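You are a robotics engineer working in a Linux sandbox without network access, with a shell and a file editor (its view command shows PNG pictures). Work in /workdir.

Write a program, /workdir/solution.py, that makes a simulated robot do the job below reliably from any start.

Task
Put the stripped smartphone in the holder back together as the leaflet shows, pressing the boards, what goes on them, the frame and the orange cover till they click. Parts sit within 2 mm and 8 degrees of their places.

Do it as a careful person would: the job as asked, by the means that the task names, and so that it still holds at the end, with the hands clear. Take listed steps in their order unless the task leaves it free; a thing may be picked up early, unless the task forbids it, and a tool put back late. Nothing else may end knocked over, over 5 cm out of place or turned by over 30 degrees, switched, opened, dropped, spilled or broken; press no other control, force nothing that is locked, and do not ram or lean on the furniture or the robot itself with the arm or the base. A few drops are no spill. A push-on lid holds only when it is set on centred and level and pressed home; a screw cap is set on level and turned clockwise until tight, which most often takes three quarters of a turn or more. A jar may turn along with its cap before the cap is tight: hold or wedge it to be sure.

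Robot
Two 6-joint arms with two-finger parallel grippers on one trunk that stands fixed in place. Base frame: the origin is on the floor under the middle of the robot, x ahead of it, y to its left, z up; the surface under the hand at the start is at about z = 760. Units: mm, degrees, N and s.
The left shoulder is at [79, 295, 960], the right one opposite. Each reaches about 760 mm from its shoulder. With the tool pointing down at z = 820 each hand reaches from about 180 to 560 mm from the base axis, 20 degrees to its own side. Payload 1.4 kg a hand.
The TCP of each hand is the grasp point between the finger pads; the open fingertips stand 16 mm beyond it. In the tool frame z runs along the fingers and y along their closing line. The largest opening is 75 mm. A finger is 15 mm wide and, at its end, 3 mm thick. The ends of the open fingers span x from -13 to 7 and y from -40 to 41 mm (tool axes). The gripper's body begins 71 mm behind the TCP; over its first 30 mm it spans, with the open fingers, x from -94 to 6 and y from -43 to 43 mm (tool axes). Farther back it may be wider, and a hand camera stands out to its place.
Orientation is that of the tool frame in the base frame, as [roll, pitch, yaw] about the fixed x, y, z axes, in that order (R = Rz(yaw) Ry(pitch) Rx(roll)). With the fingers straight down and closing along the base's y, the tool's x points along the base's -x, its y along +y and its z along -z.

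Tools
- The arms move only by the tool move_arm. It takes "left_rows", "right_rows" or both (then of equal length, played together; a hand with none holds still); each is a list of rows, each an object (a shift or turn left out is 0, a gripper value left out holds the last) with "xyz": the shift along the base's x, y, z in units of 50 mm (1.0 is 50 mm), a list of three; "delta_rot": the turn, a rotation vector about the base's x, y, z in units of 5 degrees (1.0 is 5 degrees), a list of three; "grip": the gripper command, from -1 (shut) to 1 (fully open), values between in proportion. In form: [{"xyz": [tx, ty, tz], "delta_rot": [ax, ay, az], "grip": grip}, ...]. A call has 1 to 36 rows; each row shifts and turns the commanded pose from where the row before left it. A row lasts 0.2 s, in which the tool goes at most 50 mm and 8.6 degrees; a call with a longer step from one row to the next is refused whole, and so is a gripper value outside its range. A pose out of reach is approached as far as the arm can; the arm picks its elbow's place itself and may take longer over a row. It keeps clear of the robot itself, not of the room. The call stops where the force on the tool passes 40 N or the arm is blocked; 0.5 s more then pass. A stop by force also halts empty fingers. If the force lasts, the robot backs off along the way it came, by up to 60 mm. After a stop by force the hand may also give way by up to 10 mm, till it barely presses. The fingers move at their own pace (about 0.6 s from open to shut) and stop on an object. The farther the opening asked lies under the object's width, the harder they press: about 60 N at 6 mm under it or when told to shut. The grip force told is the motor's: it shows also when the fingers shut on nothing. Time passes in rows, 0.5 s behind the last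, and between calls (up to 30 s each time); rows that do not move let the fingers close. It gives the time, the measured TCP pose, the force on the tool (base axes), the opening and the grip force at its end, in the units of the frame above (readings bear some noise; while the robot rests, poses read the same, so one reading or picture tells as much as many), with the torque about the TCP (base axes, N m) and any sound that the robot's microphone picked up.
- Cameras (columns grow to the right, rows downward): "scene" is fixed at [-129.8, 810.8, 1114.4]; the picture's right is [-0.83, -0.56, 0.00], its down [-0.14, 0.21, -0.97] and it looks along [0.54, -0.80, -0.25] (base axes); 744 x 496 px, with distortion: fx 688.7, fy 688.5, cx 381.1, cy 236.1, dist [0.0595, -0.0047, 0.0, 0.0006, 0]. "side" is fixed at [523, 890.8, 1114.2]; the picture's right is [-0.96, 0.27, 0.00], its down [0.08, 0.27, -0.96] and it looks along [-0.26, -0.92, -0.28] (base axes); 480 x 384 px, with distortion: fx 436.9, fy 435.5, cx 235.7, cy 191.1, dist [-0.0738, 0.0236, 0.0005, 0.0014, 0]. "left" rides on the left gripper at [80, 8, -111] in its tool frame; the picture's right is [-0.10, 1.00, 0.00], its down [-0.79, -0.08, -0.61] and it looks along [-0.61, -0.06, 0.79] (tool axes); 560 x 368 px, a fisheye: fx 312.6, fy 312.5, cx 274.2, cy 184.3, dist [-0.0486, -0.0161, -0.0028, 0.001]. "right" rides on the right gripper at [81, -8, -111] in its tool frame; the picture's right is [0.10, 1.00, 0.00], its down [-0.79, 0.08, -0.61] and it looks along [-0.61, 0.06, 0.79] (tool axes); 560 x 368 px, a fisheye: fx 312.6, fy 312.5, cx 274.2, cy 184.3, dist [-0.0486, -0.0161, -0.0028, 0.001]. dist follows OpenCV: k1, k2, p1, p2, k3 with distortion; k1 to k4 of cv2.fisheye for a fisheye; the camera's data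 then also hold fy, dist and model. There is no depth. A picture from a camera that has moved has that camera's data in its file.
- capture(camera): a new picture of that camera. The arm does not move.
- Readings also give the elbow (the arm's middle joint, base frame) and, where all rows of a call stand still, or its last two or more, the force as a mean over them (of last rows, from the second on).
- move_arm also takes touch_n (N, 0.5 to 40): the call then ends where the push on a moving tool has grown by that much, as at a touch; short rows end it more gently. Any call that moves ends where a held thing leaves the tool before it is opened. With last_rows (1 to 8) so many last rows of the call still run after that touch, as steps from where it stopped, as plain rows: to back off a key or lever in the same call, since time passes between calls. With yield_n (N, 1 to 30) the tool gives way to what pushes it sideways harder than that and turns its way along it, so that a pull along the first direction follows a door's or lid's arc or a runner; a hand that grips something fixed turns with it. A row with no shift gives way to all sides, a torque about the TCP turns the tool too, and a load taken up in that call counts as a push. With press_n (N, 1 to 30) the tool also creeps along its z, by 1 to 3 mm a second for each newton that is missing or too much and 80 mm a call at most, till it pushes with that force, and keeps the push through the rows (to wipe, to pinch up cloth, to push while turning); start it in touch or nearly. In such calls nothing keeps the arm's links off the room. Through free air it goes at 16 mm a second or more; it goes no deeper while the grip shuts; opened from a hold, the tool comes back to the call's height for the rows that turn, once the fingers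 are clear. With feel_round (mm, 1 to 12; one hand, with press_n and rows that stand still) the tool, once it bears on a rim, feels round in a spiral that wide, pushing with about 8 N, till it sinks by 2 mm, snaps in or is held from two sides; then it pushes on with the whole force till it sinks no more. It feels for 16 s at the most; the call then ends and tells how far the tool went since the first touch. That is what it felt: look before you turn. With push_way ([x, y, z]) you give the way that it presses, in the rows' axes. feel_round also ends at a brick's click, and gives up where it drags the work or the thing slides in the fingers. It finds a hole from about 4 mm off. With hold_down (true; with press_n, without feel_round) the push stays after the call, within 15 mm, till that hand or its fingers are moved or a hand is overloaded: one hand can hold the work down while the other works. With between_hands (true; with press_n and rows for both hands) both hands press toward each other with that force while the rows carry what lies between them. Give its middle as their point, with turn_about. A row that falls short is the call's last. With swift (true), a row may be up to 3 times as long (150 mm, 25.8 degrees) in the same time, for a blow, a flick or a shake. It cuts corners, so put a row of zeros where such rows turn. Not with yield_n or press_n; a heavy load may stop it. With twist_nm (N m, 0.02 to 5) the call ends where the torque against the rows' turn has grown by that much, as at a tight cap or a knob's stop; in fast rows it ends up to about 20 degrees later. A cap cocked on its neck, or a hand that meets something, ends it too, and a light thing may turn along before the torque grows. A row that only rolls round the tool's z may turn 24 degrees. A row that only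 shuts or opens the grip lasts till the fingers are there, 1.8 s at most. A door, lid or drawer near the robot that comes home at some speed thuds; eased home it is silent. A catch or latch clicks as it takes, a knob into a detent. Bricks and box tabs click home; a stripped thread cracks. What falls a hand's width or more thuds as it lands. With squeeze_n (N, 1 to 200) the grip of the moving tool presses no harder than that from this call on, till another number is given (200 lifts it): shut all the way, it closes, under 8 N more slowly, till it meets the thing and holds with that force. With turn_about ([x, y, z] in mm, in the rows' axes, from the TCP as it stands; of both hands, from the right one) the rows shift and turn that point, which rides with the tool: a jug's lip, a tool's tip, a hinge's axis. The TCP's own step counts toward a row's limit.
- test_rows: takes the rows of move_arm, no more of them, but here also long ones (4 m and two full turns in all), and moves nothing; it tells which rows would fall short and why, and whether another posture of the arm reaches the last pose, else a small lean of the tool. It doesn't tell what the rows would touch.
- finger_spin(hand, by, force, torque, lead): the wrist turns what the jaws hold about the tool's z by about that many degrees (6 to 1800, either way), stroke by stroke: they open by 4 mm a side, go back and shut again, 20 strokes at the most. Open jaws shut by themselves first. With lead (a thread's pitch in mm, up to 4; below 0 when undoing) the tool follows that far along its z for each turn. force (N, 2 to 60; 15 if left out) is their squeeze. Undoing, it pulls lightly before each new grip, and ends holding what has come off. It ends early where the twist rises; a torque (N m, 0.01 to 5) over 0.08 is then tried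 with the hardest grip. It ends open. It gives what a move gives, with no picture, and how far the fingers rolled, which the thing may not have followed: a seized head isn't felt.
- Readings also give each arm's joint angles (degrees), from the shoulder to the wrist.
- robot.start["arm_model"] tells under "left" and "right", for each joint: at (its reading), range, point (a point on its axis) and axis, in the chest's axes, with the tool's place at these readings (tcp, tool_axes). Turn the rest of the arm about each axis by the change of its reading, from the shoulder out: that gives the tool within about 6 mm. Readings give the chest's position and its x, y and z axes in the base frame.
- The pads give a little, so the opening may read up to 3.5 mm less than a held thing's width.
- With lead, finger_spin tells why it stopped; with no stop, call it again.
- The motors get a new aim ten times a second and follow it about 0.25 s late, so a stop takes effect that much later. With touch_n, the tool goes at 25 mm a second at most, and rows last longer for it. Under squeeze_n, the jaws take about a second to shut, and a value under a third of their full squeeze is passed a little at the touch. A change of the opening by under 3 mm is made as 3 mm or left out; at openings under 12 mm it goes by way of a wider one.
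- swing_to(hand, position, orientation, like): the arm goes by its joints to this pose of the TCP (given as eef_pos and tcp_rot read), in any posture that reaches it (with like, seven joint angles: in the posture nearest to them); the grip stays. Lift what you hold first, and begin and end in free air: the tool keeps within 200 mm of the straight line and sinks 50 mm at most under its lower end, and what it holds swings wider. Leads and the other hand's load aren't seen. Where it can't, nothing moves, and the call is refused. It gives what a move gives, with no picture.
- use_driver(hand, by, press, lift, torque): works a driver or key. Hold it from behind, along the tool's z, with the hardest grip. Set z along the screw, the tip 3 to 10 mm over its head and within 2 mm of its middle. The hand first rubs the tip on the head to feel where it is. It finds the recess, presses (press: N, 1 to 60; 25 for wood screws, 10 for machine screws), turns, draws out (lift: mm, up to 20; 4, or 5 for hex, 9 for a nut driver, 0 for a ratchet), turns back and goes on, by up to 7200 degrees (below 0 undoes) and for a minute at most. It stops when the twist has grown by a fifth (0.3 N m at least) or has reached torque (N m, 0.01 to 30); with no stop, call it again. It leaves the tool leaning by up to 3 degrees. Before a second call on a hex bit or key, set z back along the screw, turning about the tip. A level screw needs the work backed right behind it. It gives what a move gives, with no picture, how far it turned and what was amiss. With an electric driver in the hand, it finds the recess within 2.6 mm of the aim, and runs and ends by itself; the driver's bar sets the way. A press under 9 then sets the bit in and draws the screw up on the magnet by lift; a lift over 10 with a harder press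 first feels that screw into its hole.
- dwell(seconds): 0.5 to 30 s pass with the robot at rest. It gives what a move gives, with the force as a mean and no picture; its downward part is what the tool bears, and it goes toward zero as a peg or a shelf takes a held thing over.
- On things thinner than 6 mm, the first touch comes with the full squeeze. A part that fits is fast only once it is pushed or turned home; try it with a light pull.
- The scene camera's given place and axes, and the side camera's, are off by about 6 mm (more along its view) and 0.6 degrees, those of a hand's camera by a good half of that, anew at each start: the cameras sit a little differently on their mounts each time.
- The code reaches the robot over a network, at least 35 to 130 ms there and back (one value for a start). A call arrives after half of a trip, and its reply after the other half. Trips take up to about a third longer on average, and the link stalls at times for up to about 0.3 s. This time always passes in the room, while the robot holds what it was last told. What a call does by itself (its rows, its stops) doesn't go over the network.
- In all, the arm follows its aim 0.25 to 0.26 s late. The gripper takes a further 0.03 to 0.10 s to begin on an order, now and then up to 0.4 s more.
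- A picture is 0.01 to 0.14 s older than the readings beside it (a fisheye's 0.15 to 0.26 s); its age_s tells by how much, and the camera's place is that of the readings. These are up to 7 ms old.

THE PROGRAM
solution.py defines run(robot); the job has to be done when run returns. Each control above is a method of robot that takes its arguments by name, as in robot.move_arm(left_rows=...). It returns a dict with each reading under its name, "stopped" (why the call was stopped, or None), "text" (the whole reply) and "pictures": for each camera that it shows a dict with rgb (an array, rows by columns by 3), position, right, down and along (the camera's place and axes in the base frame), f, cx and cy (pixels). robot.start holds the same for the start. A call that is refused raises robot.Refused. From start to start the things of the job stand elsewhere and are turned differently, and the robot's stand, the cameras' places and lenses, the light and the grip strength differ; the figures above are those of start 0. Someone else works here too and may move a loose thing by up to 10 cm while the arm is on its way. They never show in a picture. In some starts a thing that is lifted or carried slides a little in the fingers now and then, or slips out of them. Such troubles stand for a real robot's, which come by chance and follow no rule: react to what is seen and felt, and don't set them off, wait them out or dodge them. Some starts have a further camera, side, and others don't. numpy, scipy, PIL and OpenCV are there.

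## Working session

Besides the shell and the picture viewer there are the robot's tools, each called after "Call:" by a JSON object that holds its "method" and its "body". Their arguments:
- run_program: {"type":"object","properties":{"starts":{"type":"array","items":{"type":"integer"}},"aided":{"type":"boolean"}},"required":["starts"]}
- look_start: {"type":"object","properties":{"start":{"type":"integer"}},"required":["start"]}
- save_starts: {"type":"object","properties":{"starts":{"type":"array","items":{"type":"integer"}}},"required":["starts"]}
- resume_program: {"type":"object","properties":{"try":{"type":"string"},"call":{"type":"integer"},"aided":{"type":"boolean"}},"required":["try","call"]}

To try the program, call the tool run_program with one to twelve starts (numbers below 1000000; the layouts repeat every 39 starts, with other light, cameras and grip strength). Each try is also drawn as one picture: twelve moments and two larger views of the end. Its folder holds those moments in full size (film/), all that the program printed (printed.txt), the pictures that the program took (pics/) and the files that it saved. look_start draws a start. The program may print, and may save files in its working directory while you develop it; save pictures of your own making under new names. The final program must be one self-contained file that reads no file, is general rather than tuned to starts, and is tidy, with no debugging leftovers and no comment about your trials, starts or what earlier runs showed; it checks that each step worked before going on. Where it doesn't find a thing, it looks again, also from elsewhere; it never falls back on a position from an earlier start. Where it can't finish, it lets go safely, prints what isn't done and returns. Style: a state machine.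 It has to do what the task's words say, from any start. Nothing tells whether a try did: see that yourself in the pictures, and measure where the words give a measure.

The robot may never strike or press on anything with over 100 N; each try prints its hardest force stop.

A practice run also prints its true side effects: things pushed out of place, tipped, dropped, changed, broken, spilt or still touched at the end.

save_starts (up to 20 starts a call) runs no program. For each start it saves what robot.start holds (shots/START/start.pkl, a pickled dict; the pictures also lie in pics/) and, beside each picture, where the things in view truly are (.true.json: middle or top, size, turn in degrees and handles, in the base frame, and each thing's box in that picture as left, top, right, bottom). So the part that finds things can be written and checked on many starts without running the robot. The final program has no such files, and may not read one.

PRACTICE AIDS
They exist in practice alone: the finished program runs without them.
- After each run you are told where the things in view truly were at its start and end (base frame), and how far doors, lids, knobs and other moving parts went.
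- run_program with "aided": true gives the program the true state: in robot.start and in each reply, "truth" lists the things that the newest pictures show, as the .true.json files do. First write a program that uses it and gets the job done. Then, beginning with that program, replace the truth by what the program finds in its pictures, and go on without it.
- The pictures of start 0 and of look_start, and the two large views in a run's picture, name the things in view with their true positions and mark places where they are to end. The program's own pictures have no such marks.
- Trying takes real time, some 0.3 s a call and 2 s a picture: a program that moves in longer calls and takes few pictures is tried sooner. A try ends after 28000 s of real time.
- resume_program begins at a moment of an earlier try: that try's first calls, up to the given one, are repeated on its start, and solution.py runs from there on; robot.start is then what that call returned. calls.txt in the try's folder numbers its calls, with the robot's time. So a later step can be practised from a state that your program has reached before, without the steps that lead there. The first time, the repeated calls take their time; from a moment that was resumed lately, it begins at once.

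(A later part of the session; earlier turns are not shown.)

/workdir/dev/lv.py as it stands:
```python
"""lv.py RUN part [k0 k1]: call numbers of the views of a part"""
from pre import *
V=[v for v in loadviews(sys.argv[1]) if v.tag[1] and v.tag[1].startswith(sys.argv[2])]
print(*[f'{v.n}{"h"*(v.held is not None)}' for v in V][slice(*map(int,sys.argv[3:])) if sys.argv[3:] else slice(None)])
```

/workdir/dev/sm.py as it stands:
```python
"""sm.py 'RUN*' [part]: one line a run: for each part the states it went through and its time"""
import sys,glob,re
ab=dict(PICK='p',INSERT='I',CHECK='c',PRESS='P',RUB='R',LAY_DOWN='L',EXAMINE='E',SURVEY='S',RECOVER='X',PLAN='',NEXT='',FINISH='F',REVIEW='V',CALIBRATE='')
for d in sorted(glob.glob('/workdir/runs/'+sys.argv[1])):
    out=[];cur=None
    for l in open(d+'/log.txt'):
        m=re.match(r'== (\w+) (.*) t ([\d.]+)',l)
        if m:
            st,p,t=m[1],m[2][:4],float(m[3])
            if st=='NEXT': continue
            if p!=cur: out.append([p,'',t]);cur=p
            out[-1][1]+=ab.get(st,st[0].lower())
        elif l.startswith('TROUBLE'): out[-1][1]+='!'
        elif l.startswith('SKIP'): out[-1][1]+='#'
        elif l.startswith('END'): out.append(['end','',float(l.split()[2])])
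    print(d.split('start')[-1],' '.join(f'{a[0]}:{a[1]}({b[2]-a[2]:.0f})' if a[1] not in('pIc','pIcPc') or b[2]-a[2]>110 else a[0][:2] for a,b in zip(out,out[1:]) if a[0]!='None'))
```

Call:
{"method": "run_program", "body": {"starts": [264,265,267,270,248,252,258,261,266,234,250,251]}}

```text
start 264: the program ran to its end; ended at 1112 s after 634 calls; force stops 0; side effects: none; picture: runs/035_start264/film.png
truly, at the start (base frame, mm): earpiece middle [512.0, 275.0, 769.0], turned -111.0 degrees; selfie camera middle [645.0, 293.0, 769.0], turned -176.0 degrees; headphone module middle [484.0, 270.0, 769.0], turned 169.0 degrees; vibration motor middle [475.0, 35.0, 769.0], turned 45.0 degrees; slim battery middle [628.0, -168.0, 769.0], turned -154.0 degrees; logic board middle [625.0, 225.0, 776.0], turned -90.0 degrees; charging board middle [640.0, -45.0, 776.0], turned -90.0 degrees; main camera middle [431.0, 35.0, 769.0], turned -47.0 degrees; wide camera middle [603.0, -47.0, 769.0], turned -170.0 degrees; shield can middle [460.0, 225.0, 775.0], turned -90.0 degrees; sim reader middle [460.0, 105.0, 775.0], turned -90.0 degrees; loudspeaker middle [423.0, 86.0, 769.0], turned 53.0 degrees; link strip middle [446.0, 309.0, 766.0], turned -155.0 degrees; connector clip middle [513.0, 15.0, 775.0], turned -90.0 degrees; mid frame middle [561.0, 414.0, 771.0], turned 14.0 degrees; rear cover middle [489.0, -166.0, 771.0], turned -42.0 degrees
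truly, at the end (base frame, mm): earpiece middle [609.0, 152.0, 788.0], turned -90.0 degrees; selfie camera middle [592.0, 151.0, 788.0], turned -180.0 degrees; headphone module middle [626.0, 149.0, 788.0], turned 89.0 degrees; vibration motor middle [627.0, 36.0, 788.0], turned 25.0 degrees; slim battery middle [628.0, -168.0, 769.0], turned -154.0 degrees; logic board middle [609.0, 121.0, 790.0], turned -91.0 degrees; charging board middle [603.0, 37.0, 788.0], turned -89.0 degrees; main camera middle [431.0, 35.0, 769.0], turned -47.0 degrees; wide camera middle [603.0, -47.0, 769.0], turned -170.0 degrees; shield can middle [460.0, 225.0, 775.0], turned -90.0 degrees; sim reader middle [460.0, 105.0, 775.0], turned -90.0 degrees; loudspeaker middle [423.0, 86.0, 769.0], turned 53.0 degrees; link strip middle [444.0, 309.0, 766.0], turned -155.0 degrees; connector clip middle [513.0, 15.0, 775.0], turned -90.0 degrees; mid frame middle [561.0, 414.0, 771.0], turned 14.0 degrees; rear cover middle [489.0, -166.0, 771.0], turned -42.0 degrees
Not done: logic board, sim reader, shield can, wide camera, main camera, loudspeaker, battery, link strip, connector clip, mid frame, rear cover

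start 265: the program ran to its end; ended at 1519 s after 837 calls; force stops 0; side effects: none; picture: runs/035_start265/film.png
truly, at the start (base frame, mm): earpiece middle [429.0, 213.0, 769.0], turned 60.0 degrees; selfie camera middle [550.0, -160.0, 769.0], turned -112.0 degrees; headphone module middle [425.0, 58.0, 769.0], turned 130.0 degrees; vibration motor middle [463.0, 153.0, 769.0], turned -10.0 degrees; slim battery middle [448.0, -162.0, 769.0], turned 176.0 degrees; logic board middle [625.0, 175.0, 776.0], turned -90.0 degrees; charging board middle [640.0, -95.0, 776.0], turned -90.0 degrees; main camera middle [424.0, 259.0, 769.0], turned 66.0 degrees; wide camera middle [534.0, 354.0, 769.0], turned -31.0 degrees; shield can middle [460.0, 175.0, 775.0], turned -90.0 degrees; sim reader middle [460.0, 55.0, 775.0], turned -90.0 degrees; loudspeaker middle [509.0, -123.0, 769.0], turned 59.0 degrees; link strip middle [462.0, 238.0, 769.0], turned -75.0 degrees; connector clip middle [513.0, -35.0, 775.0], turned -90.0 degrees; mid frame middle [633.0, 338.0, 771.0], turned -72.0 degrees; rear cover middle [692.0, -190.0, 771.0], turned 3.0 degrees
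truly, at the end (base frame, mm): earpiece middle [610.0, 101.0, 788.0], turned 91.0 degrees; selfie camera middle [593.0, 99.0, 788.0], turned 1.0 degrees; headphone module middle [627.0, 98.0, 788.0], turned 90.0 degrees; vibration motor middle [627.0, -15.0, 788.0], turned -59.0 degrees; slim battery middle [448.0, -162.0, 769.0], turned 176.0 degrees; logic board middle [610.0, 70.0, 790.0], turned -91.0 degrees; charging board middle [603.0, -14.0, 788.0], turned -90.0 degrees; main camera middle [424.0, 259.0, 769.0], turned 65.0 degrees; wide camera middle [534.0, 354.0, 769.0], turned -31.0 degrees; shield can middle [460.0, 175.0, 775.0], turned -90.0 degrees; sim reader middle [460.0, 55.0, 775.0], turned -90.0 degrees; loudspeaker middle [509.0, -123.0, 769.0], turned 59.0 degrees; link strip middle [462.0, 238.0, 769.0], turned -75.0 degrees; connector clip middle [513.0, -35.0, 775.0], turned -90.0 degrees; mid frame middle [633.0, 338.0, 771.0], turned -72.0 degrees; rear cover middle [693.0, -190.0, 771.0], turned 2.0 degrees
Not done: logic board, sim reader, shield can, wide camera, main camera, loudspeaker, battery, link strip, connector clip, mid frame, rear cover

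start 267: the program ran to its end; ended at 2672 s after 1767 calls; force stops 2, the hardest at 40 N; side effects: none; picture: runs/035_start267/film.png
truly, at the start (base frame, mm): earpiece middle [515.0, 277.0, 769.0], turned 109.0 degrees; selfie camera middle [666.0, -97.0, 769.0], turned 174.0 degrees; headphone module middle [415.0, 284.0, 766.0], turned 0.0 degrees; vibration motor middle [526.0, -185.0, 769.0], turned -121.0 degrees; slim battery middle [471.0, -125.0, 769.0], turned 141.0 degrees; logic board middle [625.0, 225.0, 776.0], turned -90.0 degrees; charging board middle [640.0, -45.0, 776.0], turned -90.0 degrees; main camera middle [641.0, 327.0, 769.0], turned -8.0 degrees; wide camera middle [429.0, 336.0, 769.0], turned -38.0 degrees; shield can middle [460.0, 225.0, 775.0], turned -90.0 degrees; sim reader middle [460.0, 105.0, 775.0], turned -90.0 degrees; loudspeaker middle [428.0, 154.0, 769.0], turned -25.0 degrees; link strip middle [411.0, -46.0, 763.0], turned -90.0 degrees; connector clip middle [513.0, 15.0, 775.0], turned -90.0 degrees; mid frame middle [524.0, 401.0, 771.0], turned -52.0 degrees; rear cover middle [661.0, -200.0, 771.0], turned -22.0 degrees
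truly, at the end (base frame, mm): slim battery middle [610.0, 75.0, 788.0], turned -90.0 degrees; logic board middle [610.0, 121.0, 788.0], turned -89.0 degrees; charging board middle [604.0, 36.0, 788.0], turned -89.0 degrees; main camera middle [597.0, 131.0, 791.0], turned 0.0 degrees; shield can middle [598.0, 112.0, 789.0], turned -89.0 degrees; sim reader middle [623.0, 113.0, 789.0], turned -90.0 degrees; loudspeaker middle [597.0, 36.0, 790.0], turned -88.0 degrees; link strip middle [540.0, 90.0, 777.0], turned -144.0 degrees; connector clip middle [603.0, 111.0, 793.0], turned -134.0 degrees; mid frame middle [610.0, 90.0, 790.0], turned -90.0 degrees; rear cover middle [603.0, 91.0, 797.0], turned -88.0 degrees; job board middle [556.0, 90.0, 766.0], turned -90.0 degrees
Not done: link strip, connector clip, rear cover

start 270: the program ran to its end; ended at 2645 s after 1738 calls; force stops 0; side effects: none; picture: runs/035_start270/film.png
truly, at the start (base frame, mm): earpiece middle [525.0, -200.0, 769.0], turned 123.0 degrees; selfie camera middle [660.0, 221.0, 769.0], turned -177.0 degrees; headphone module middle [658.0, -180.0, 769.0], turned -107.0 degrees; vibration motor middle [464.0, 155.0, 769.0], turned 64.0 degrees; slim battery middle [457.0, -143.0, 769.0], turned 118.0 degrees; logic board middle [625.0, 125.0, 776.0], turned -90.0 degrees; charging board middle [640.0, -145.0, 776.0], turned -90.0 degrees; main camera middle [682.0, 284.0, 769.0], turned -141.0 degrees; wide camera middle [489.0, 187.0, 769.0], turned -119.0 degrees; shield can middle [460.0, 125.0, 775.0], turned -90.0 degrees; sim reader middle [460.0, 5.0, 775.0], turned -90.0 degrees; loudspeaker middle [561.0, -186.0, 769.0], turned 26.0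 degrees; link strip middle [457.0, -34.0, 769.0], turned -27.0 degrees; connector clip middle [513.0, -85.0, 775.0], turned -90.0 degrees; mid frame middle [564.0, 294.0, 771.0], turned -114.0 degrees; rear cover middle [574.0, -325.0, 771.0], turned -123.0 degrees
truly, at the end (base frame, mm): earpiece middle [608.0, 51.0, 788.0], turned 91.0 degrees; selfie camera middle [592.0, 49.0, 788.0], turned -179.0 degrees; headphone module middle [626.0, 48.0, 788.0], turned -89.0 degrees; vibration motor middle [628.0, -65.0, 788.0], turned 24.0 degrees; slim battery middle [609.0, -24.0, 788.0], turned -89.0 degrees; logic board middle [609.0, 21.0, 788.0], turned -90.0 degrees; charging board middle [604.0, -64.0, 788.0], turned -90.0 degrees; main camera middle [596.0, 31.0, 791.0], turned 0.0 degrees; wide camera middle [621.0, 31.0, 790.0], turned 180.0 degrees; shield can middle [597.0, 12.0, 789.0], turned -90.0 degrees; sim reader middle [622.0, 13.0, 789.0], turned -87.0 degrees; loudspeaker middle [597.0, -64.0, 790.0], turned 90.0 degrees; link strip middle [611.0, -25.0, 790.0], turned 91.0 degrees; connector clip middle [605.0, 9.0, 793.0], turned 88.0 degrees; mid frame middle [520.0, -10.0, 771.0], turned -90.0 degrees; rear cover middle [500.0, -249.0, 771.0], turned 90.0 degrees
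Not done: connector clip, mid frame, rear cover

start 248: the program ran to its end; ended at 1273 s after 820 calls; force stops 0; side effects: none; picture: runs/035_start248/film.png
truly, at the start (base frame, mm): earpiece middle [229.0, -179.0, 769.0], turned 104.0 degrees; selfie camera middle [216.0, 107.0, 766.0], turned 55.0 degrees; headphone module middle [274.0, -193.0, 769.0], turned 90.0 degrees; vibration motor middle [335.0, -34.0, 769.0], turned -23.0 degrees; slim battery middle [299.0, -255.0, 769.0], turned -132.0 degrees; logic board middle [425.0, 75.0, 776.0], turned -90.0 degrees; charging board middle [440.0, -195.0, 776.0], turned -90.0 degrees; main camera middle [231.0, 30.0, 769.0], turned -140.0 degrees; wide camera middle [474.0, -49.0, 769.0], turned 40.0 degrees; shield can middle [260.0, 75.0, 775.0], turned -90.0 degrees; sim reader middle [260.0, -45.0, 775.0], turned -90.0 degrees; loudspeaker middle [461.0, 74.0, 769.0], turned 28.0 degrees; link strip middle [238.0, -66.0, 769.0], turned 102.0 degrees; connector clip middle [313.0, -135.0, 775.0], turned -90.0 degrees; mid frame middle [354.0, 247.0, 771.0], turned -17.0 degrees; rear cover middle [329.0, -375.0, 771.0], turned -14.0 degrees
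truly, at the end (base frame, mm): selfie camera middle [214.0, 107.0, 766.0], turned 50.0 degrees; vibration motor middle [428.0, -115.0, 788.0], turned -68.0 degrees; slim battery middle [410.0, -75.0, 788.0], turned -90.0 degrees; logic board middle [410.0, -30.0, 788.0], turned -90.0 degrees; charging board middle [404.0, -114.0, 788.0], turned -90.0 degrees; main camera middle [398.0, -20.0, 791.0], turned 179.0 degrees; wide camera middle [422.0, -19.0, 790.0], turned 0.0 degrees; shield can middle [399.0, -38.0, 789.0], turned -90.0 degrees; sim reader middle [423.0, -38.0, 789.0], turned -89.0 degrees; loudspeaker middle [397.0, -114.0, 790.0], turned 91.0 degrees; link strip middle [411.0, -75.0, 790.0], turned 89.0 degrees; connector clip middle [411.0, -41.0, 793.0], turned -91.0 degrees; mid frame middle [410.0, -60.0, 790.0], turned -90.0 degrees; rear cover middle [410.0, -60.0, 792.0], turned -90.0 degrees; job board middle [355.0, -60.0, 766.0], turned -90.0 degrees; phone chassis middle [410.0, -60.0, 785.0], turned -90.0 degrees
Not done: selfie camera

start 252: the program ran to its end; ended at 1947 s after 1257 calls; force stops 0; side effects: none; picture: runs/035_start252/film.png
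truly, at the start (base frame, mm): earpiece middle [371.0, 33.0, 769.0], turned 66.0 degrees; selfie camera middle [496.0, -86.0, 769.0], turned -91.0 degrees; headphone module middle [451.0, 204.0, 769.0], turned -120.0 degrees; slim battery middle [409.0, -183.0, 769.0], turned -161.0 degrees; logic board middle [575.0, 125.0, 776.0], turned -90.0 degrees; charging board middle [590.0, -145.0, 776.0], turned -90.0 degrees; main camera middle [435.0, 158.0, 769.0], turned -45.0 degrees; wide camera middle [606.0, 259.0, 769.0], turned 114.0 degrees; shield can middle [410.0, 125.0, 775.0], turned -90.0 degrees; sim reader middle [410.0, 5.0, 775.0], turned -90.0 degrees; loudspeaker middle [533.0, 185.0, 769.0], turned -97.0 degrees; link strip middle [558.0, -182.0, 769.0], turned 48.0 degrees; connector clip middle [463.0, -85.0, 775.0], turned -90.0 degrees; mid frame middle [506.0, 312.0, 771.0], turned 12.0 degrees; rear cover middle [501.0, -326.0, 771.0], turned -69.0 degrees; job board middle [505.0, -10.0, 766.0], turned -90.0 degrees
truly, at the end (base frame, mm): earpiece middle [559.0, 52.0, 788.0], turned 90.0 degrees; selfie camera middle [542.0, 50.0, 788.0], turned 180.0 degrees; headphone module middle [576.0, 49.0, 788.0], turned 90.0 degrees; vibration motor middle [576.0, -64.0, 788.0], turned -115.0 degrees; slim battery middle [559.0, -24.0, 788.0], turned -90.0 degrees; logic board middle [559.0, 21.0, 788.0], turned -90.0 degrees; charging board middle [553.0, -63.0, 788.0], turned -90.0 degrees; main camera middle [547.0, 31.0, 791.0], turned 180.0 degrees; wide camera middle [571.0, 32.0, 790.0], turned 89.0 degrees; shield can middle [548.0, 13.0, 789.0], turned -89.0 degrees; sim reader middle [572.0, 13.0, 789.0], turned -91.0 degrees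; loudspeaker middle [546.0, -63.0, 790.0], turned -90.0 degrees; link strip middle [560.0, -24.0, 790.0], turned 90.0 degrees; connector clip middle [560.0, 10.0, 793.0], turned -95.0 degrees; mid frame middle [559.0, -9.0, 790.0], turned -91.0 degrees; rear cover middle [559.0, -9.0, 792.0], turned -91.0 degrees
The phone is assembled.

start 258: the program ran to its end; ended at 2082 s after 1308 calls; force stops 2, the hardest at 40 N; side effects: none; picture: runs/035_start258/film.png
truly, at the start (base frame, mm): earpiece middle [390.0, -19.0, 769.0], turned -173.0 degrees; selfie camera middle [527.0, 168.0, 769.0], turned 52.0 degrees; headphone module middle [466.0, 431.0, 764.0], turned 19.0 degrees; vibration motor middle [505.0, 226.0, 769.0], turned -178.0 degrees; slim battery middle [363.0, -153.0, 769.0], turned 23.0 degrees; logic board middle [475.0, 225.0, 776.0], turned -90.0 degrees; charging board middle [490.0, -45.0, 776.0], turned -90.0 degrees; main camera middle [260.0, -32.0, 763.0], turned 169.0 degrees; wide camera middle [306.0, -48.0, 769.0], turned 99.0 degrees; shield can middle [310.0, 225.0, 775.0], turned -90.0 degrees; sim reader middle [310.0, 105.0, 775.0], turned -90.0 degrees; loudspeaker middle [278.0, 72.0, 769.0], turned 127.0 degrees; link strip middle [330.0, 228.0, 769.0], turned 141.0 degrees; connector clip middle [363.0, 15.0, 775.0], turned -90.0 degrees; mid frame middle [344.0, 378.0, 771.0], turned -61.0 degrees; rear cover middle [467.0, -157.0, 771.0], turned -90.0 degrees
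truly, at the end (base frame, mm): headphone module middle [477.0, 148.0, 788.0], turned -90.0 degrees; vibration motor middle [499.0, 231.0, 769.0], turned -147.0 degrees; slim battery middle [460.0, 76.0, 788.0], turned -90.0 degrees; logic board middle [460.0, 121.0, 788.0], turned -90.0 degrees; charging board middle [454.0, 36.0, 788.0], turned -90.0 degrees; main camera middle [448.0, 131.0, 791.0], turned -179.0 degrees; wide camera middle [472.0, 131.0, 790.0], turned 1.0 degrees; shield can middle [449.0, 112.0, 789.0], turned -91.0 degrees; sim reader middle [473.0, 113.0, 789.0], turned -90.0 degrees; loudspeaker middle [447.0, 36.0, 790.0], turned 90.0 degrees; link strip middle [461.0, 75.0, 790.0], turned -90.0 degrees; connector clip middle [461.0, 110.0, 793.0], turned -93.0 degrees; mid frame middle [460.0, 90.0, 790.0], turned -90.0 degrees; rear cover middle [460.0, 90.0, 792.0], turned -90.0 degrees; job board middle [405.0, 90.0, 766.0], turned -90.0 degrees; picture frame strut middle [475.0, -576.0, 798.0], turned to 0.0 degrees (shut -88.0, open 0.0)
truly, parts that move: picture frame strut turns from -88 (shut) to 0 (open) degrees: 0 at the start, 0 to 0 on the way, 0 at the end
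Not done: vibration motor

start 261: the program ran to its end; ended at 1195 s after 807 calls; force stops 1, the hardest at 40 N; side effects: none; picture: runs/035_start261/film.png
truly, at the start (base frame, mm): earpiece middle [385.0, 92.0, 769.0], turned -23.0 degrees; selfie camera middle [388.0, 17.0, 769.0], turned -169.0 degrees; headphone module middle [369.0, -230.0, 769.0], turned -31.0 degrees; vibration motor middle [335.0, 54.0, 769.0], turned -19.0 degrees; slim battery middle [320.0, -145.0, 769.0], turned 28.0 degrees; logic board middle [475.0, 125.0, 776.0], turned -90.0 degrees; charging board middle [490.0, -145.0, 776.0], turned -90.0 degrees; main camera middle [508.0, 295.0, 769.0], turned 176.0 degrees; wide camera middle [400.0, -32.0, 769.0], turned 62.0 degrees; shield can middle [310.0, 125.0, 775.0], turned -90.0 degrees; sim reader middle [310.0, 5.0, 775.0], turned -90.0 degrees; loudspeaker middle [303.0, -216.0, 769.0], turned 169.0 degrees; link strip middle [282.0, -30.0, 766.0], turned -56.0 degrees; connector clip middle [363.0, -85.0, 775.0], turned -90.0 degrees; mid frame middle [356.0, 233.0, 771.0], turned 18.0 degrees; rear cover middle [527.0, -311.0, 768.0], turned -127.0 degrees
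truly, at the end (base frame, mm): earpiece middle [460.0, 51.0, 788.0], turned -90.0 degrees; selfie camera middle [443.0, 50.0, 788.0], turned 180.0 degrees; vibration motor middle [477.0, -65.0, 788.0], turned -72.0 degrees; slim battery middle [460.0, -25.0, 788.0], turned -90.0 degrees; logic board middle [460.0, 21.0, 788.0], turned -90.0 degrees; charging board middle [454.0, -64.0, 788.0], turned -89.0 degrees; main camera middle [448.0, 31.0, 791.0], turned 90.0 degrees; wide camera middle [472.0, 31.0, 790.0], turned -90.0 degrees; shield can middle [449.0, 12.0, 789.0], turned -90.0 degrees; sim reader middle [473.0, 13.0, 789.0], turned -90.0 degrees; loudspeaker middle [447.0, -64.0, 790.0], turned 90.0 degrees; link strip middle [461.0, -25.0, 790.0], turned -89.0 degrees; connector clip middle [461.0, 10.0, 793.0], turned -91.0 degrees; mid frame middle [460.0, -10.0, 790.0], turned -90.0 degrees; rear cover middle [460.0, -10.0, 792.0], turned -90.0 degrees; job board middle [405.0, -10.0, 766.0], turned -90.0 degrees
The phone is assembled.

start 266: the program ran to its end; ended at 1414 s after 866 calls; force stops 0; side effects: none; picture: runs/035_start266/film.png
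truly, at the start (base frame, mm): earpiece middle [338.0, -252.0, 769.0], turned -101.0 degrees; selfie camera middle [452.0, -255.0, 769.0], turned 55.0 degrees; headphone module middle [205.0, -109.0, 763.0], turned -156.0 degrees; vibration motor middle [356.0, -220.0, 769.0], turned 75.0 degrees; slim battery middle [291.0, -315.0, 769.0], turned 171.0 degrees; logic board middle [425.0, 75.0, 776.0], turned -90.0 degrees; charging board middle [440.0, -195.0, 776.0], turned -90.0 degrees; main camera middle [350.0, 208.0, 769.0], turned -33.0 degrees; wide camera middle [486.0, 210.0, 769.0], turned 26.0 degrees; shield can middle [260.0, 75.0, 775.0], turned -90.0 degrees; sim reader middle [260.0, -45.0, 775.0], turned -90.0 degrees; loudspeaker middle [322.0, 19.0, 769.0], turned 98.0 degrees; link strip middle [218.0, -163.0, 766.0], turned -126.0 degrees; connector clip middle [313.0, -135.0, 775.0], turned -90.0 degrees; mid frame middle [261.0, 214.0, 771.0], turned 59.0 degrees; rear cover middle [410.0, -363.0, 771.0], turned 34.0 degrees
truly, at the end (base frame, mm): headphone module middle [427.0, -2.0, 788.0], turned 91.0 degrees; slim battery middle [410.0, -75.0, 788.0], turned -90.0 degrees; logic board middle [410.0, -30.0, 788.0], turned -90.0 degrees; charging board middle [404.0, -114.0, 788.0], turned -90.0 degrees; main camera middle [397.0, -20.0, 791.0], turned -90.0 degrees; wide camera middle [422.0, -19.0, 790.0], turned 180.0 degrees; shield can middle [398.0, -38.0, 789.0], turned -92.0 degrees; sim reader middle [423.0, -38.0, 789.0], turned -91.0 degrees; loudspeaker middle [397.0, -114.0, 790.0], turned 90.0 degrees; link strip middle [411.0, -75.0, 790.0], turned 90.0 degrees; connector clip middle [411.0, -41.0, 793.0], turned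 -89.0 degrees; mid frame middle [410.0, -60.0, 790.0], turned -90.0 degrees; rear cover middle [410.0, -60.0, 792.0], turned -90.0 degrees; job board middle [355.0, -60.0, 766.0], turned -90.0 degrees; phone chassis middle [410.0, -60.0, 785.0], turned -90.0 degrees; phone holder middle [410.0, -67.0, 775.0], turned -90.0 degrees
The phone is assembled.

start 234: the program ran to its end; ended at 1547 s after 1088 calls; force stops 0; side effects: none; picture: runs/035_start234/film.png
truly, at the start (base frame, mm): earpiece middle [492.0, 318.0, 769.0], turned 104.0 degrees; selfie camera middle [405.0, -130.0, 769.0], turned 54.0 degrees; headphone module middle [312.0, -162.0, 769.0], turned -109.0 degrees; vibration motor middle [362.0, 91.0, 769.0], turned 51.0 degrees; slim battery middle [483.0, -216.0, 769.0], turned -177.0 degrees; logic board middle [475.0, 175.0, 776.0], turned -90.0 degrees; charging board middle [490.0, -95.0, 776.0], turned -90.0 degrees; main camera middle [452.0, 376.0, 766.0], turned 7.0 degrees; wide camera middle [476.0, 225.0, 769.0], turned -7.0 degrees; shield can middle [310.0, 175.0, 775.0], turned -90.0 degrees; sim reader middle [310.0, 55.0, 775.0], turned -90.0 degrees; loudspeaker middle [528.0, 175.0, 769.0], turned 100.0 degrees; link strip middle [292.0, 224.0, 769.0], turned 39.0 degrees; connector clip middle [363.0, -35.0, 775.0], turned -90.0 degrees; mid frame middle [385.0, 354.0, 771.0], turned 103.0 degrees; rear cover middle [403.0, -229.0, 771.0], turned -99.0 degrees
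truly, at the end (base frame, mm): earpiece middle [460.0, 101.0, 788.0], turned 90.0 degrees; vibration motor middle [478.0, -15.0, 788.0], turned 4.0 degrees; slim battery middle [460.0, 25.0, 788.0], turned -90.0 degrees; logic board middle [460.0, 71.0, 788.0], turned -89.0 degrees; charging board middle [454.0, -14.0, 788.0], turned -90.0 degrees; main camera middle [447.0, 80.0, 791.0], turned 0.0 degrees; wide camera middle [472.0, 81.0, 790.0], turned 1.0 degrees; shield can middle [449.0, 62.0, 789.0], turned -89.0 degrees; sim reader middle [473.0, 63.0, 789.0], turned -90.0 degrees; loudspeaker middle [447.0, -14.0, 790.0], turned 90.0 degrees; link strip middle [461.0, 25.0, 790.0], turned -90.0 degrees; connector clip middle [461.0, 60.0, 793.0], turned -92.0 degrees; mid frame middle [460.0, 40.0, 790.0], turned -90.0 degrees; rear cover middle [460.0, 40.0, 792.0], turned -90.0 degrees; job board middle [405.0, 40.0, 766.0], turned -90.0 degrees; picture frame strut middle [475.0, -626.0, 798.0], turned to 0.0 degrees (shut -88.0, open 0.0)
truly, parts that move: picture frame strut turns from -88 (shut) to 0 (open) degrees: 0 at the start, 0 to 0 on the way, 0 at the end
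The phone is assembled.

start 250: the program ran to its end; ended at 1572 s after 1060 calls; force stops 0; side effects: none; picture: runs/035_start250/film.png
truly, at the start (base frame, mm): earpiece middle [479.0, 223.0, 769.0], turned 104.0 degrees; selfie camera middle [398.0, -197.0, 769.0], turned -128.0 degrees; headphone module middle [389.0, 117.0, 769.0], turned 117.0 degrees; vibration motor middle [604.0, -247.0, 769.0], turned -146.0 degrees; slim battery middle [466.0, -264.0, 769.0], turned -94.0 degrees; logic board middle [575.0, 125.0, 776.0], turned -90.0 degrees; charging board middle [590.0, -145.0, 776.0], turned -90.0 degrees; main camera middle [496.0, 308.0, 769.0], turned 108.0 degrees; wide camera middle [395.0, 211.0, 769.0], turned 50.0 degrees; shield can middle [410.0, 125.0, 775.0], turned -90.0 degrees; sim reader middle [410.0, 5.0, 775.0], turned -90.0 degrees; loudspeaker middle [378.0, -106.0, 769.0], turned -49.0 degrees; link strip middle [440.0, -157.0, 769.0], turned -123.0 degrees; connector clip middle [463.0, -85.0, 775.0], turned -90.0 degrees; mid frame middle [590.0, 290.0, 771.0], turned 104.0 degrees; rear cover middle [550.0, -255.0, 771.0], turned -90.0 degrees
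truly, at the end (base frame, mm): earpiece middle [560.0, 51.0, 788.0], turned 90.0 degrees; headphone module middle [577.0, 48.0, 788.0], turned 90.0 degrees; vibration motor middle [577.0, -65.0, 788.0], turned 0.0 degrees; slim battery middle [560.0, -25.0, 788.0], turned -90.0 degrees; logic board middle [559.0, 20.0, 788.0], turned -90.0 degrees; charging board middle [553.0, -64.0, 788.0], turned -90.0 degrees; main camera middle [547.0, 31.0, 791.0], turned 89.0 degrees; wide camera middle [571.0, 31.0, 790.0], turned -90.0 degrees; shield can middle [548.0, 12.0, 789.0], turned -90.0 degrees; sim reader middle [573.0, 12.0, 789.0], turned -90.0 degrees; loudspeaker middle [546.0, -64.0, 790.0], turned -91.0 degrees; link strip middle [561.0, -25.0, 790.0], turned 89.0 degrees; connector clip middle [561.0, 9.0, 793.0], turned -90.0 degrees; mid frame middle [559.0, -10.0, 790.0], turned -90.0 degrees; rear cover middle [559.0, -10.0, 792.0], turned -90.0 degrees
The phone is assembled.

start 251: the program ran to its end; ended at 1303 s after 907 calls; force stops 1, the hardest at 40 N; side effects: none; picture: runs/035_start251/film.png
truly, at the start (base frame, mm): earpiece middle [279.0, 325.0, 769.0], turned -24.0 degrees; selfie camera middle [284.0, 192.0, 769.0], turned -157.0 degrees; headphone module middle [235.0, 169.0, 769.0], turned 179.0 degrees; vibration motor middle [257.0, 232.0, 769.0], turned 82.0 degrees; slim battery middle [322.0, -146.0, 769.0], turned 95.0 degrees; logic board middle [425.0, 175.0, 776.0], turned -90.0 degrees; charging board middle [440.0, -95.0, 776.0], turned -90.0 degrees; main camera middle [347.0, 316.0, 769.0], turned 139.0 degrees; wide camera middle [226.0, -11.0, 769.0], turned 72.0 degrees;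 shield can middle [260.0, 175.0, 775.0], turned -90.0 degrees; sim reader middle [260.0, 55.0, 775.0], turned -90.0 degrees; loudspeaker middle [455.0, 163.0, 769.0], turned -90.0 degrees; link strip middle [348.0, 156.0, 769.0], turned -96.0 degrees; connector clip middle [313.0, -35.0, 775.0], turned -90.0 degrees; mid frame middle [400.0, 285.0, 771.0], turned -90.0 degrees; rear cover middle [404.0, -269.0, 771.0], turned -42.0 degrees
truly, at the end (base frame, mm): earpiece middle [410.0, 101.0, 788.0], turned -90.0 degrees; selfie camera middle [393.0, 100.0, 788.0], turned -180.0 degrees; headphone module middle [428.0, 98.0, 788.0], turned -90.0 degrees; vibration motor middle [428.0, -15.0, 788.0], turned 71.0 degrees; slim battery middle [411.0, 25.0, 788.0], turned -90.0 degrees; logic board middle [410.0, 71.0, 788.0], turned -90.0 degrees; charging board middle [405.0, -14.0, 788.0], turned -90.0 degrees; main camera middle [398.0, 81.0, 791.0], turned 91.0 degrees; wide camera middle [422.0, 81.0, 790.0], turned 0.0 degrees; shield can middle [399.0, 62.0, 789.0], turned -90.0 degrees; sim reader middle [424.0, 63.0, 789.0], turned -90.0 degrees; link strip middle [412.0, 25.0, 790.0], turned -90.0 degrees; connector clip middle [412.0, 60.0, 793.0], turned -91.0 degrees; mid frame middle [411.0, 40.0, 790.0], turned -90.0 degrees; rear cover middle [411.0, 40.0, 792.0], turned -90.0 degrees; job board middle [355.0, 40.0, 766.0], turned -90.0 degrees
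The phone is assembled.
```

```bash
cd /workdir/dev; python sm.py '035*'; sed -n '/== INSERT logic/,$p' /workdir/runs/035_start264/log.txt | cut -c1-150 | head -120
```

```text
234 he se ea vi char:apIc(77) lo sim :pILpIcPc(227) shie:pXEpIcPc(129) wi main:EpLpIc(113) lo ba link:apIcPc(82) co mid :pIc(169) re
248 he self:ESEEEEEEE#(159) ea vi char:apIc(71) lo si sh wide:EpIc(98) ma lo ba link:apIcPc(71) co mi re
250 he se ea vibr:pILpIc(261) char:apIc(78) lo si sh wi main:EpIc(72) lo ba link:apIcPc(87) co mid :pLpIc(129) re
251 he se ea vibr:pIc(112) char:apIc(70) lo si shie:pIcPc(120) wide:EpIc(104) ma loud:EpIc(80) ba link:apIcPc(89) co mi rear:pLpIc(86)
252 he se earp:EpIc(85) vibr:EpLEpLEpLEpLEpIc(322) char:apIc(73) lo sim :pILpIcPc(239) sh wide:EpIc(79) ma lo ba link:apIcpIcPc(128) co mid :pILpIc(239) re
258 head:EpLEpLEpLEpLEpIc(356) se ea vibr:ESEpXEpSEppXEpXEp#(519) char:apIc(72) logi:pEEpIcPc(134) si sh wi main:EpIc(84) lo batt:pLpIc(106) link:apIcPc(70) co mi re
261 head:pLpIc(133) se ea vi char:apIc(75) lo si sh wi main:EpIc(75) lo batt:pLpIc(88) link:apIcPc(66) co mi re
264 he se ea vibr:pIc(133) char:apLpIc(122) logi:pIcESSSSSSSSSSF(589)
265 head:EpIc(124) self:pLpI!XLpIcRc(199) ea vibr:pILpIc(285) char:apIc(85) logi:pIcESSSSSSSSSSF(721)
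266 head:EpLpIc(140) se ea vi char:apIc(70) lo si sh wide:EESEpEpEpLpIc(243) ma lo ba link:aEEppIcPc(95) co mi re
267 head:Ep!XEp!XEpLpIc(293) self:pLpIc(122) ea vibr:pLppIc(134) char:apLpIc(111) lo sim :pIcpIcPc(149) sh wide:EpIcPc(249) main:EpIc(73) lo batt:pLpIc(106) link:apXEpI!XESE!XE!XE!XE!XE!#(214) conn:pIcESESESEE#(381) mid :pIcPcpLpIcPc(348) rear:pLpIcE(143)
270 head:pLpIc(134) se earp:pLpIc(114) vi char:a(25) vibr:c(6) char:apIc(91) logi:pIcPc(138) sim :pIcpXcpIcPc(256) sh wi main:ESE(73) rear:pL(46) main:pESEp!XEp!XLpIc(266) lo batt:pLpIc(98) link:apIcPc(124) conn:pXEpIcpIcPcpIcpIcESEE#(593) mid :pLpIL(273)
== INSERT logic board t 546.5 cpu 78
  q [ 20.95  52.03  66.86  30.65 100.02  14.74]
  held share 0.45 like 0.43 [ 0.12 -0.01  0.02  0.52  0.08  0.21]
  landed 5 [-0.5  -0.45  3.55] -> [-0.43  0.    0.25] yaw 0.1
  dragged 0 [-4.12 -4.1  -0.64 -0.35 -0.2   0.33  0.76  0.86]
  dragged 1 [-0.33  0.63  3.98]
  cornered [1. 1.] [ 0.2   0.07 -1.72] yaw 0.7
  level [ 0.75 -0.08  0.27 -0.73 -0.09 -0.14]
  pressed [-0.2 -0.2 13. ] False [-4.45 -1.75 -5.6 ]
  pressed [-3.5  2.6  4. ] False [-0.02 -2.   -1.67]
  lift short 5.75 7.1
  lift short 4.46 7.1
  held share 0.39 like 0.44 [-0.03 -0.04  0.21  0.25 -0.4  -0.21]
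  landed 0 [-0.53 -0.31  4.74] -> [-0.64 -0.32  0.78] yaw -0.0
  dragged 1 [0.07 0.5  0.9  1.83 4.98]
  dragged 0 [1.14 1.77]
  cornered [-1.  1.] [-0.09  0.08 -0.19] yaw 0.3
  level [-0.16  0.    0.41 -1.01 -0.57  0.14]
  pressed [ 2.1 -0.4 13.9] False [-5.24 -1.85 -5.81]
  pressed [-2.7  0.9  4.8] False [-0.46 -2.37 -1.61]
  opened 8.9 0.1 [-1.99  0.38 -1.14] {'snap': 1, 'pop': 0}
  lift short 14.79 18
== CHECK logic board t 613.4 cpu 80
  fits [ 0.05  0.05 -0.19 -0.16 -0.02] [ 0.01 -0.02  1.19 -0.37 -0.21 -0.71]
  sight logic board score 0.05 [ 0.01 -0.02  1.19 -0.37 -0.21 -0.71]
  fits [ 0.08  0.09 -0.27 -0.22  0.  ] [ 0.03 -0.12  1.22 -0.37 -0.05 -0.9 ]
  sight logic board score 0.09 [ 0.03 -0.12  1.22 -0.37 -0.05 -0.9 ]
== EXAMINE logic board t 623.9 cpu 82
  not here [ 0.   30.7  22.77]
== NEXT logic board t 631.7 cpu 87
== SURVEY logic board t 631.7 cpu 87
  found battery 1.68 0.0 [  18.8  -258.8     0.      0.      0.    -62.68]
  found rear cover 1.50 0.0 [-121.2  -256.      0.      0.      0.     47.33]
  found mid frame 1.43 0.0 [-48.4  324.8    0.     0.     0.   102.68]
  found link strip 0.86 0.0 [-165.96  218.88    0.      0.      0.    116.02]
  found sim reader 1.40 6.8 [-150.18   14.8     6.8     0.      0.      0.  ]
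  found loudspeaker 1.09 0.0 [-186.43   -3.83    0.      0.      0.    143.31]
  found connector clip 1.07 6.8 [-97.06 -75.55   6.8    0.     0.    -1.34]
  found shield can 1.03 6.8 [-149.85  135.42    6.8     0.      0.     -3.35]
  found main camera 0.66 0.0 [-179.03  -54.45    0.      0.      0.     43.4 ]
  found wide camera 0.51 0.0 [  -6.33 -137.      0.      0.      0.     16.6 ]
== NEXT logic board t 664.1 cpu 108
== SURVEY logic board t 664.1 cpu 108
  found rear cover 1.63 0.0 [-121.2 -256.8    0.     0.     0.    48. ]
  found battery 1.56 0.0 [  18.4  -258.8     0.      0.      0.    -63.99]
  found mid frame 1.28 0.0 [-49.2  325.2    0.     0.     0.   105.33]
  found link strip 0.81 0.0 [-165.54  219.02    0.      0.      0.    114.01]
  found sim reader 1.32 6.8 [-149.56   14.99    6.8     0.      0.      0.  ]
  found shield can 1.03 6.8 [-149.85  135.19    6.8     0.      0.      0.  ]
  found loudspeaker 0.92 0.0 [-186.56   -3.77    0.      0.      0.    143.31]
  found main camera 0.62 0.0 [-178.99  -55.39    0.      0.      0.     43.4 ]
  found connector clip 1.10 6.8 [-97.2  -74.94   6.8    0.     0.     0.  ]
  found wide camera 0.40 0.0 [  -6.67 -137.5     0.      0.      0.     19.95]
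== NEXT logic board t 712.2 cpu 133
== SURVEY logic board t 712.2 cpu 133
  found battery 1.69 0.0 [  18.8  -258.8     0.      0.      0.    -64.66]
  found rear cover 1.48 0.0 [-121.2 -256.     0.     0.     0.    48. ]
  found mid frame 1.41 0.0 [-48.4  324.8    0.     0.     0.   103.35]
  found link strip 0.85 0.0 [-165.44  218.74    0.      0.      0.    116.69]
  found sim reader 1.40 6.8 [-149.75   14.37    6.8     0.      0.      0.  ]
  found connector clip 1.10 6.8 [-96.61 -75.09   6.8    0.     0.     0.  ]
  found loudspeaker 1.08 0.0 [-186.56   -3.57    0.      0.      0.    143.31]
  found shield can 1.04 6.8 [-150.25  135.32    6.8     0.      0.      0.  ]
  found main camera 0.63 0.0 [-178.78  -55.39    0.      0.      0.     43.4 ]
  found wide camera 0.50 0.0 [  -6.33 -137.      0.      0.      0.     13.4 ]
== NEXT logic board t 765.0 cpu 152
== SURVEY logic board t 765.0 cpu 152
  found rear cover 1.67 0.0 [-121.2 -256.8    0.     0.     0.    48. ]
  found battery 1.57 0.0 [  19.2  -259.2     0.      0.      0.    -63.99]
  found mid frame 1.23 0.0 [-49.2  325.2    0.     0.     0.   105.33]
  found link strip 0.80 0.0 [-166.66  218.74    0.      0.      0.    115.35]
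  found sim reader 1.32 6.8 [-149.71   14.69    6.8     0.      0.     -3.35]
  found connector clip 1.12 6.8 [-96.28 -74.64   6.8    0.     0.     0.  ]
  found shield can 1.03 6.8 [-149.39  135.42    6.8     0.      0.      3.35]
  found loudspeaker 0.91 0.0 [-186.96   -3.77    0.      0.      0.    143.31]
  found main camera 0.64 0.0 [-178.99  -55.39    0.      0.      0.     46.6 ]
  found wide camera 0.40 0.0 [  -6.67 -137.5     0.      0.      0.     19.95]
== NEXT logic board t 811.0 cpu 172
== SURVEY logic board t 811.0 cpu 172
  found battery 1.70 0.0 [  18.   -258.      0.      0.      0.    -63.99]
  found rear cover 1.51 0.0 [-120.4  -256.8     0.      0.      0.     47.33]
  found mid frame 1.41 0.0 [-48.   324.     0.     0.     0.   102.01]
  found link strip 0.85 0.0 [-165.96  218.88    0.      0.      0.    114.68]
  found sim reader 1.39 6.8 [-150.18   14.8     6.8     0.      0.      3.35]
  found connector clip 1.08 6.8 [-96.61 -74.79   6.8    0.     0.     1.34]
  found loudspeaker 1.08 0.0 [-186.43   -3.83    0.      0.      0.    146.66]
  found shield can 1.05 6.8 [-149.85  135.19    6.8     0.      0.      0.  ]
  found main camera 0.65 0.0 [-178.97  -54.79    0.      0.      0.     43.4 ]
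  found wide camera 0.50 0.0 [  -6.67 -136.67    0.      0.      0.     16.6 ]
== NEXT logic board t 859.0 cpu 191
== SURVEY logic board t 859.0 cpu 191
  found rear cover 1.66 0.0 [-121.2  -256.8     0.      0.      0.     47.33]
  found battery 1.59 0.0 [  19.2  -259.2     0.      0.      0.    -63.99]
  found mid frame 1.23 0.0 [-49.2  324.     0.     0.     0.   102.68]
  found link strip 0.76 0.0 [-165.54  219.02    0.      0.      0.    114.01]
  found sim reader 1.35 6.8 [-149.49   15.35    6.8     0.      0.     -3.35]
  found connector clip 1.12 6.8 [-96.58 -74.64   6.8    0.     0.    -0.67]
  found shield can 1.03 6.8 [-149.85  134.96    6.8     0.      0.     -3.35]
  found loudspeaker 0.88 0.0 [-186.56   -3.77    0.      0.      0.    146.66]
  found main camera 0.64 0.0 [-178.97  -55.39    0.      0.      0.     43.4 ]
  found wide camera 0.40 0.0 [  -6.67 -137.5     0.      0.      0.     16.6 ]
== NEXT logic board t 904.0 cpu 210
== SURVEY logic board t 904.0 cpu 210
  found battery 1.65 0.0 [  18.8  -258.8     0.      0.      0.    -65.33]
  found rear cover 1.51 0.0 [-120.8  -256.8     0.      0.      0.     47.33]
  found mid frame 1.41 0.0 [-49.2  324.     0.     0.     0.   103.35]
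  found link strip 0.90 0.0 [-165.54  218.74    0.      0.      0.    116.02]
  found sim reader 1.36 6.8 [-150.     15.16    6.8     0.      0.     -3.35]
  found connector clip 1.09 6.8 [-96.61 -74.79   6.8    0.     0.    -0.67]
  found loudspeaker 1.07 0.0 [-186.43   -3.83    0.      0.      0.    143.31]
  found shield can 1.02 6.8 [-149.85  135.42    6.8     0.      0.      3.35]
  found main camera 0.66 0.0 [-178.83  -54.45    0.      0.      0.     46.6 ]
  found wide camera 0.50 0.0 [  -6.33 -137.      0.      0.      0.     16.6 ]
== NEXT logic board t 951.1 cpu 228
== SURVEY logic board t 951.1 cpu 228
  found rear cover 1.66 0.0 [-121.2 -256.8    0.     0.     0.    48. ]
  found battery 1.55 0.0 [  18.4  -258.8     0.      0.      0.    -65.33]
  found mid frame 1.21 0.0 [-48.8  326.     0.     0.     0.   105.33]
  found link strip 0.82 0.0 [-165.54  219.02    0.      0.      0.    114.01]
  found sim reader 1.40 6.8 [-149.46   15.24    6.8     0.      0.      0.  ]
```

```bash
cd /workdir/dev; sed -n '/== INSERT logic/,$p' /workdir/runs/035_start265/log.txt | cut -c1-150 | head -30; sed -n '/== INSERT logic/,/== PLAN sim/p' /workdir/runs/035_start270/log.txt | cut -c1-150 | head -40; python lv.py 035_start264 logic 0 20
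```

```text
== INSERT logic board t 824.1 cpu 109
  q [ 25.79  59.41  52.97  38.84 101.61  20.07]
  held share 0.50 like 0.41 [-0.55 -0.03  0.17 -0.08  0.54  0.  ]
  landed 1 [ 0.15 -0.69  3.08] -> [ 0.16 -1.57  0.48] yaw 0.1
  dragged 0 [1.04 1.41 2.62]
  dragged 1 [-2.24 -1.73 -1.21  2.78]
  cornered [-1.  1.] [ 0.44 -0.16  0.02] yaw 0.9
  level [-0.2   0.04  0.41 -0.63  0.06 -0.05]
  pressed [-1.8  0.7 14.1] False [-4.48 -1.06 -5.21]
  pressed [-6.1  3.4  3.1] False [-0.5  -1.49 -2.47]
  lift short 5.39 7.1
  lift short 3.07 7.1
  held share 0.34 like 0.41 [-0.45  0.1   0.28  0.21 -0.11  0.09]
  settled 0.86
  landed 9 [-1.31  0.29  4.19] -> [-2.41 -0.55 -0.3 ] yaw -0.1
  settled 0.4
  landed 5 [0.57 0.19 3.88] -> [-1.17 -1.04 -0.3 ] yaw -0.1
  dragged 1 [1.86]
  dragged 0 [1.64]
  cornered [-1. -1.] [-1.14 -1.52 -0.38] yaw -0.3
  level [-2.94 -0.27 -0.23  0.36  0.25 -0.44]
  pressed [-3.1  0.  14.3] False [-6.33  2.52 -6.09]
  pressed [-5.5  3.1  3.1] False [-2.54  0.87 -1.95]
  opened 8.9 0.0 [-0.1  0.  -0.2] {'snap': 1, 'pop': 0}
  lift short 10.17 18
== CHECK logic board t 900.1 cpu 110
  fits [ 0.06  0.07 -0.07 -0.2   0.01] [ 0.48 -0.58  0.86  0.25 -0.29 -0.3 ]
  sight logic board score 0.07 [ 0.48 -0.58  0.86  0.25 -0.29 -0.3 ]
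  fits [ 0.03  0.03 -0.17 -0.07 -0.03] [ 0.26 -0.4   1.1   0.16 -0.16 -0.43]
  sight logic board score 0.03 [ 0.26 -0.4   1.1   0.16 -0.16 -0.43]
== INSERT logic board t 583.6 cpu 70
  q [ 30.71  57.63  59.78  27.18 107.11  28.13]
  held share 0.44 like 0.34 [-0.09  0.19 -0.    0.01  0.22  0.4 ]
  landed 2 [-0.47  0.05  4.27] -> [-0.19 -0.76  0.51] yaw 0.3
  dragged 0 [-0.93 -0.4  -0.17  0.39  1.73  3.26]
  dragged 1 [-1.4   0.38  0.99  2.32  4.06]
  cornered [-1.  1.] [ 0.4  -0.52  0.79] yaw 0.6
  level [-0.35 -0.42  1.09 -0.59 -0.33 -0.15]
  pressed [-1.2  1.5 12.8] False [-4.52 -0.47 -5.84]
  pressed [-7.7  4.9  1.3] False [ 5.18 -1.31  1.56]
  lift short 7.74 7.1
  lift short 7.11 7.1
  held share 0.41 like 0.34 [0.09 0.03 0.04 0.24 0.16 0.01]
  landed 3 [-0.36  0.15  3.91] -> [-0.19 -1.48  0.18] yaw -0.2
  dragged 1 [1.81]
  dragged 0 [1.67]
  cornered [-1. -1.] [-1.55 -1.41 -0.35] yaw -0.3
  level [-0.17 -0.42 -0.33  0.3  -0.08 -0.36]
  pressed [-1.3  1.  11.3] False [-2.87  1.97 -5.95]
  pressed [-6.   3.8  1.8] False [ 5.96 -0.4   1.44]
  opened 8.8 0.0 [-0.3  -0.2  -0.08] {'snap': 1, 'pop': 0}
  lift short 19.67 18
== CHECK logic board t 648.7 cpu 72
  fits [ 0.26  0.27 -0.2   0.08 -0.04] [-0.1   0.35  1.39  0.31  0.1  -2.05]
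  sight logic board score 0.27 [-0.1   0.35  1.39  0.31  0.1  -2.05]
  fits [ 0.3   0.3   0.3  -0.18  0.1 ] [-0.06  0.33  1.32  0.43  0.08 -1.96]
  sight logic board score 0.30 [-0.06  0.33  1.32  0.43  0.08 -1.96]
== PRESS logic board t 666.9 cpu 74
  pressed [ 2.1 -1.4 12.6] True [-2.16  0.69 -3.14]
== CHECK logic board t 688.1 cpu 74
== NEXT logic board t 688.1 cpu 74
== PLAN sim reader t 688.1 cpu 74
337 340 349 351h 354h 356h 363h 377h 380h 388h 390h 400h 403h 411 413 415 417 419 421 423
```

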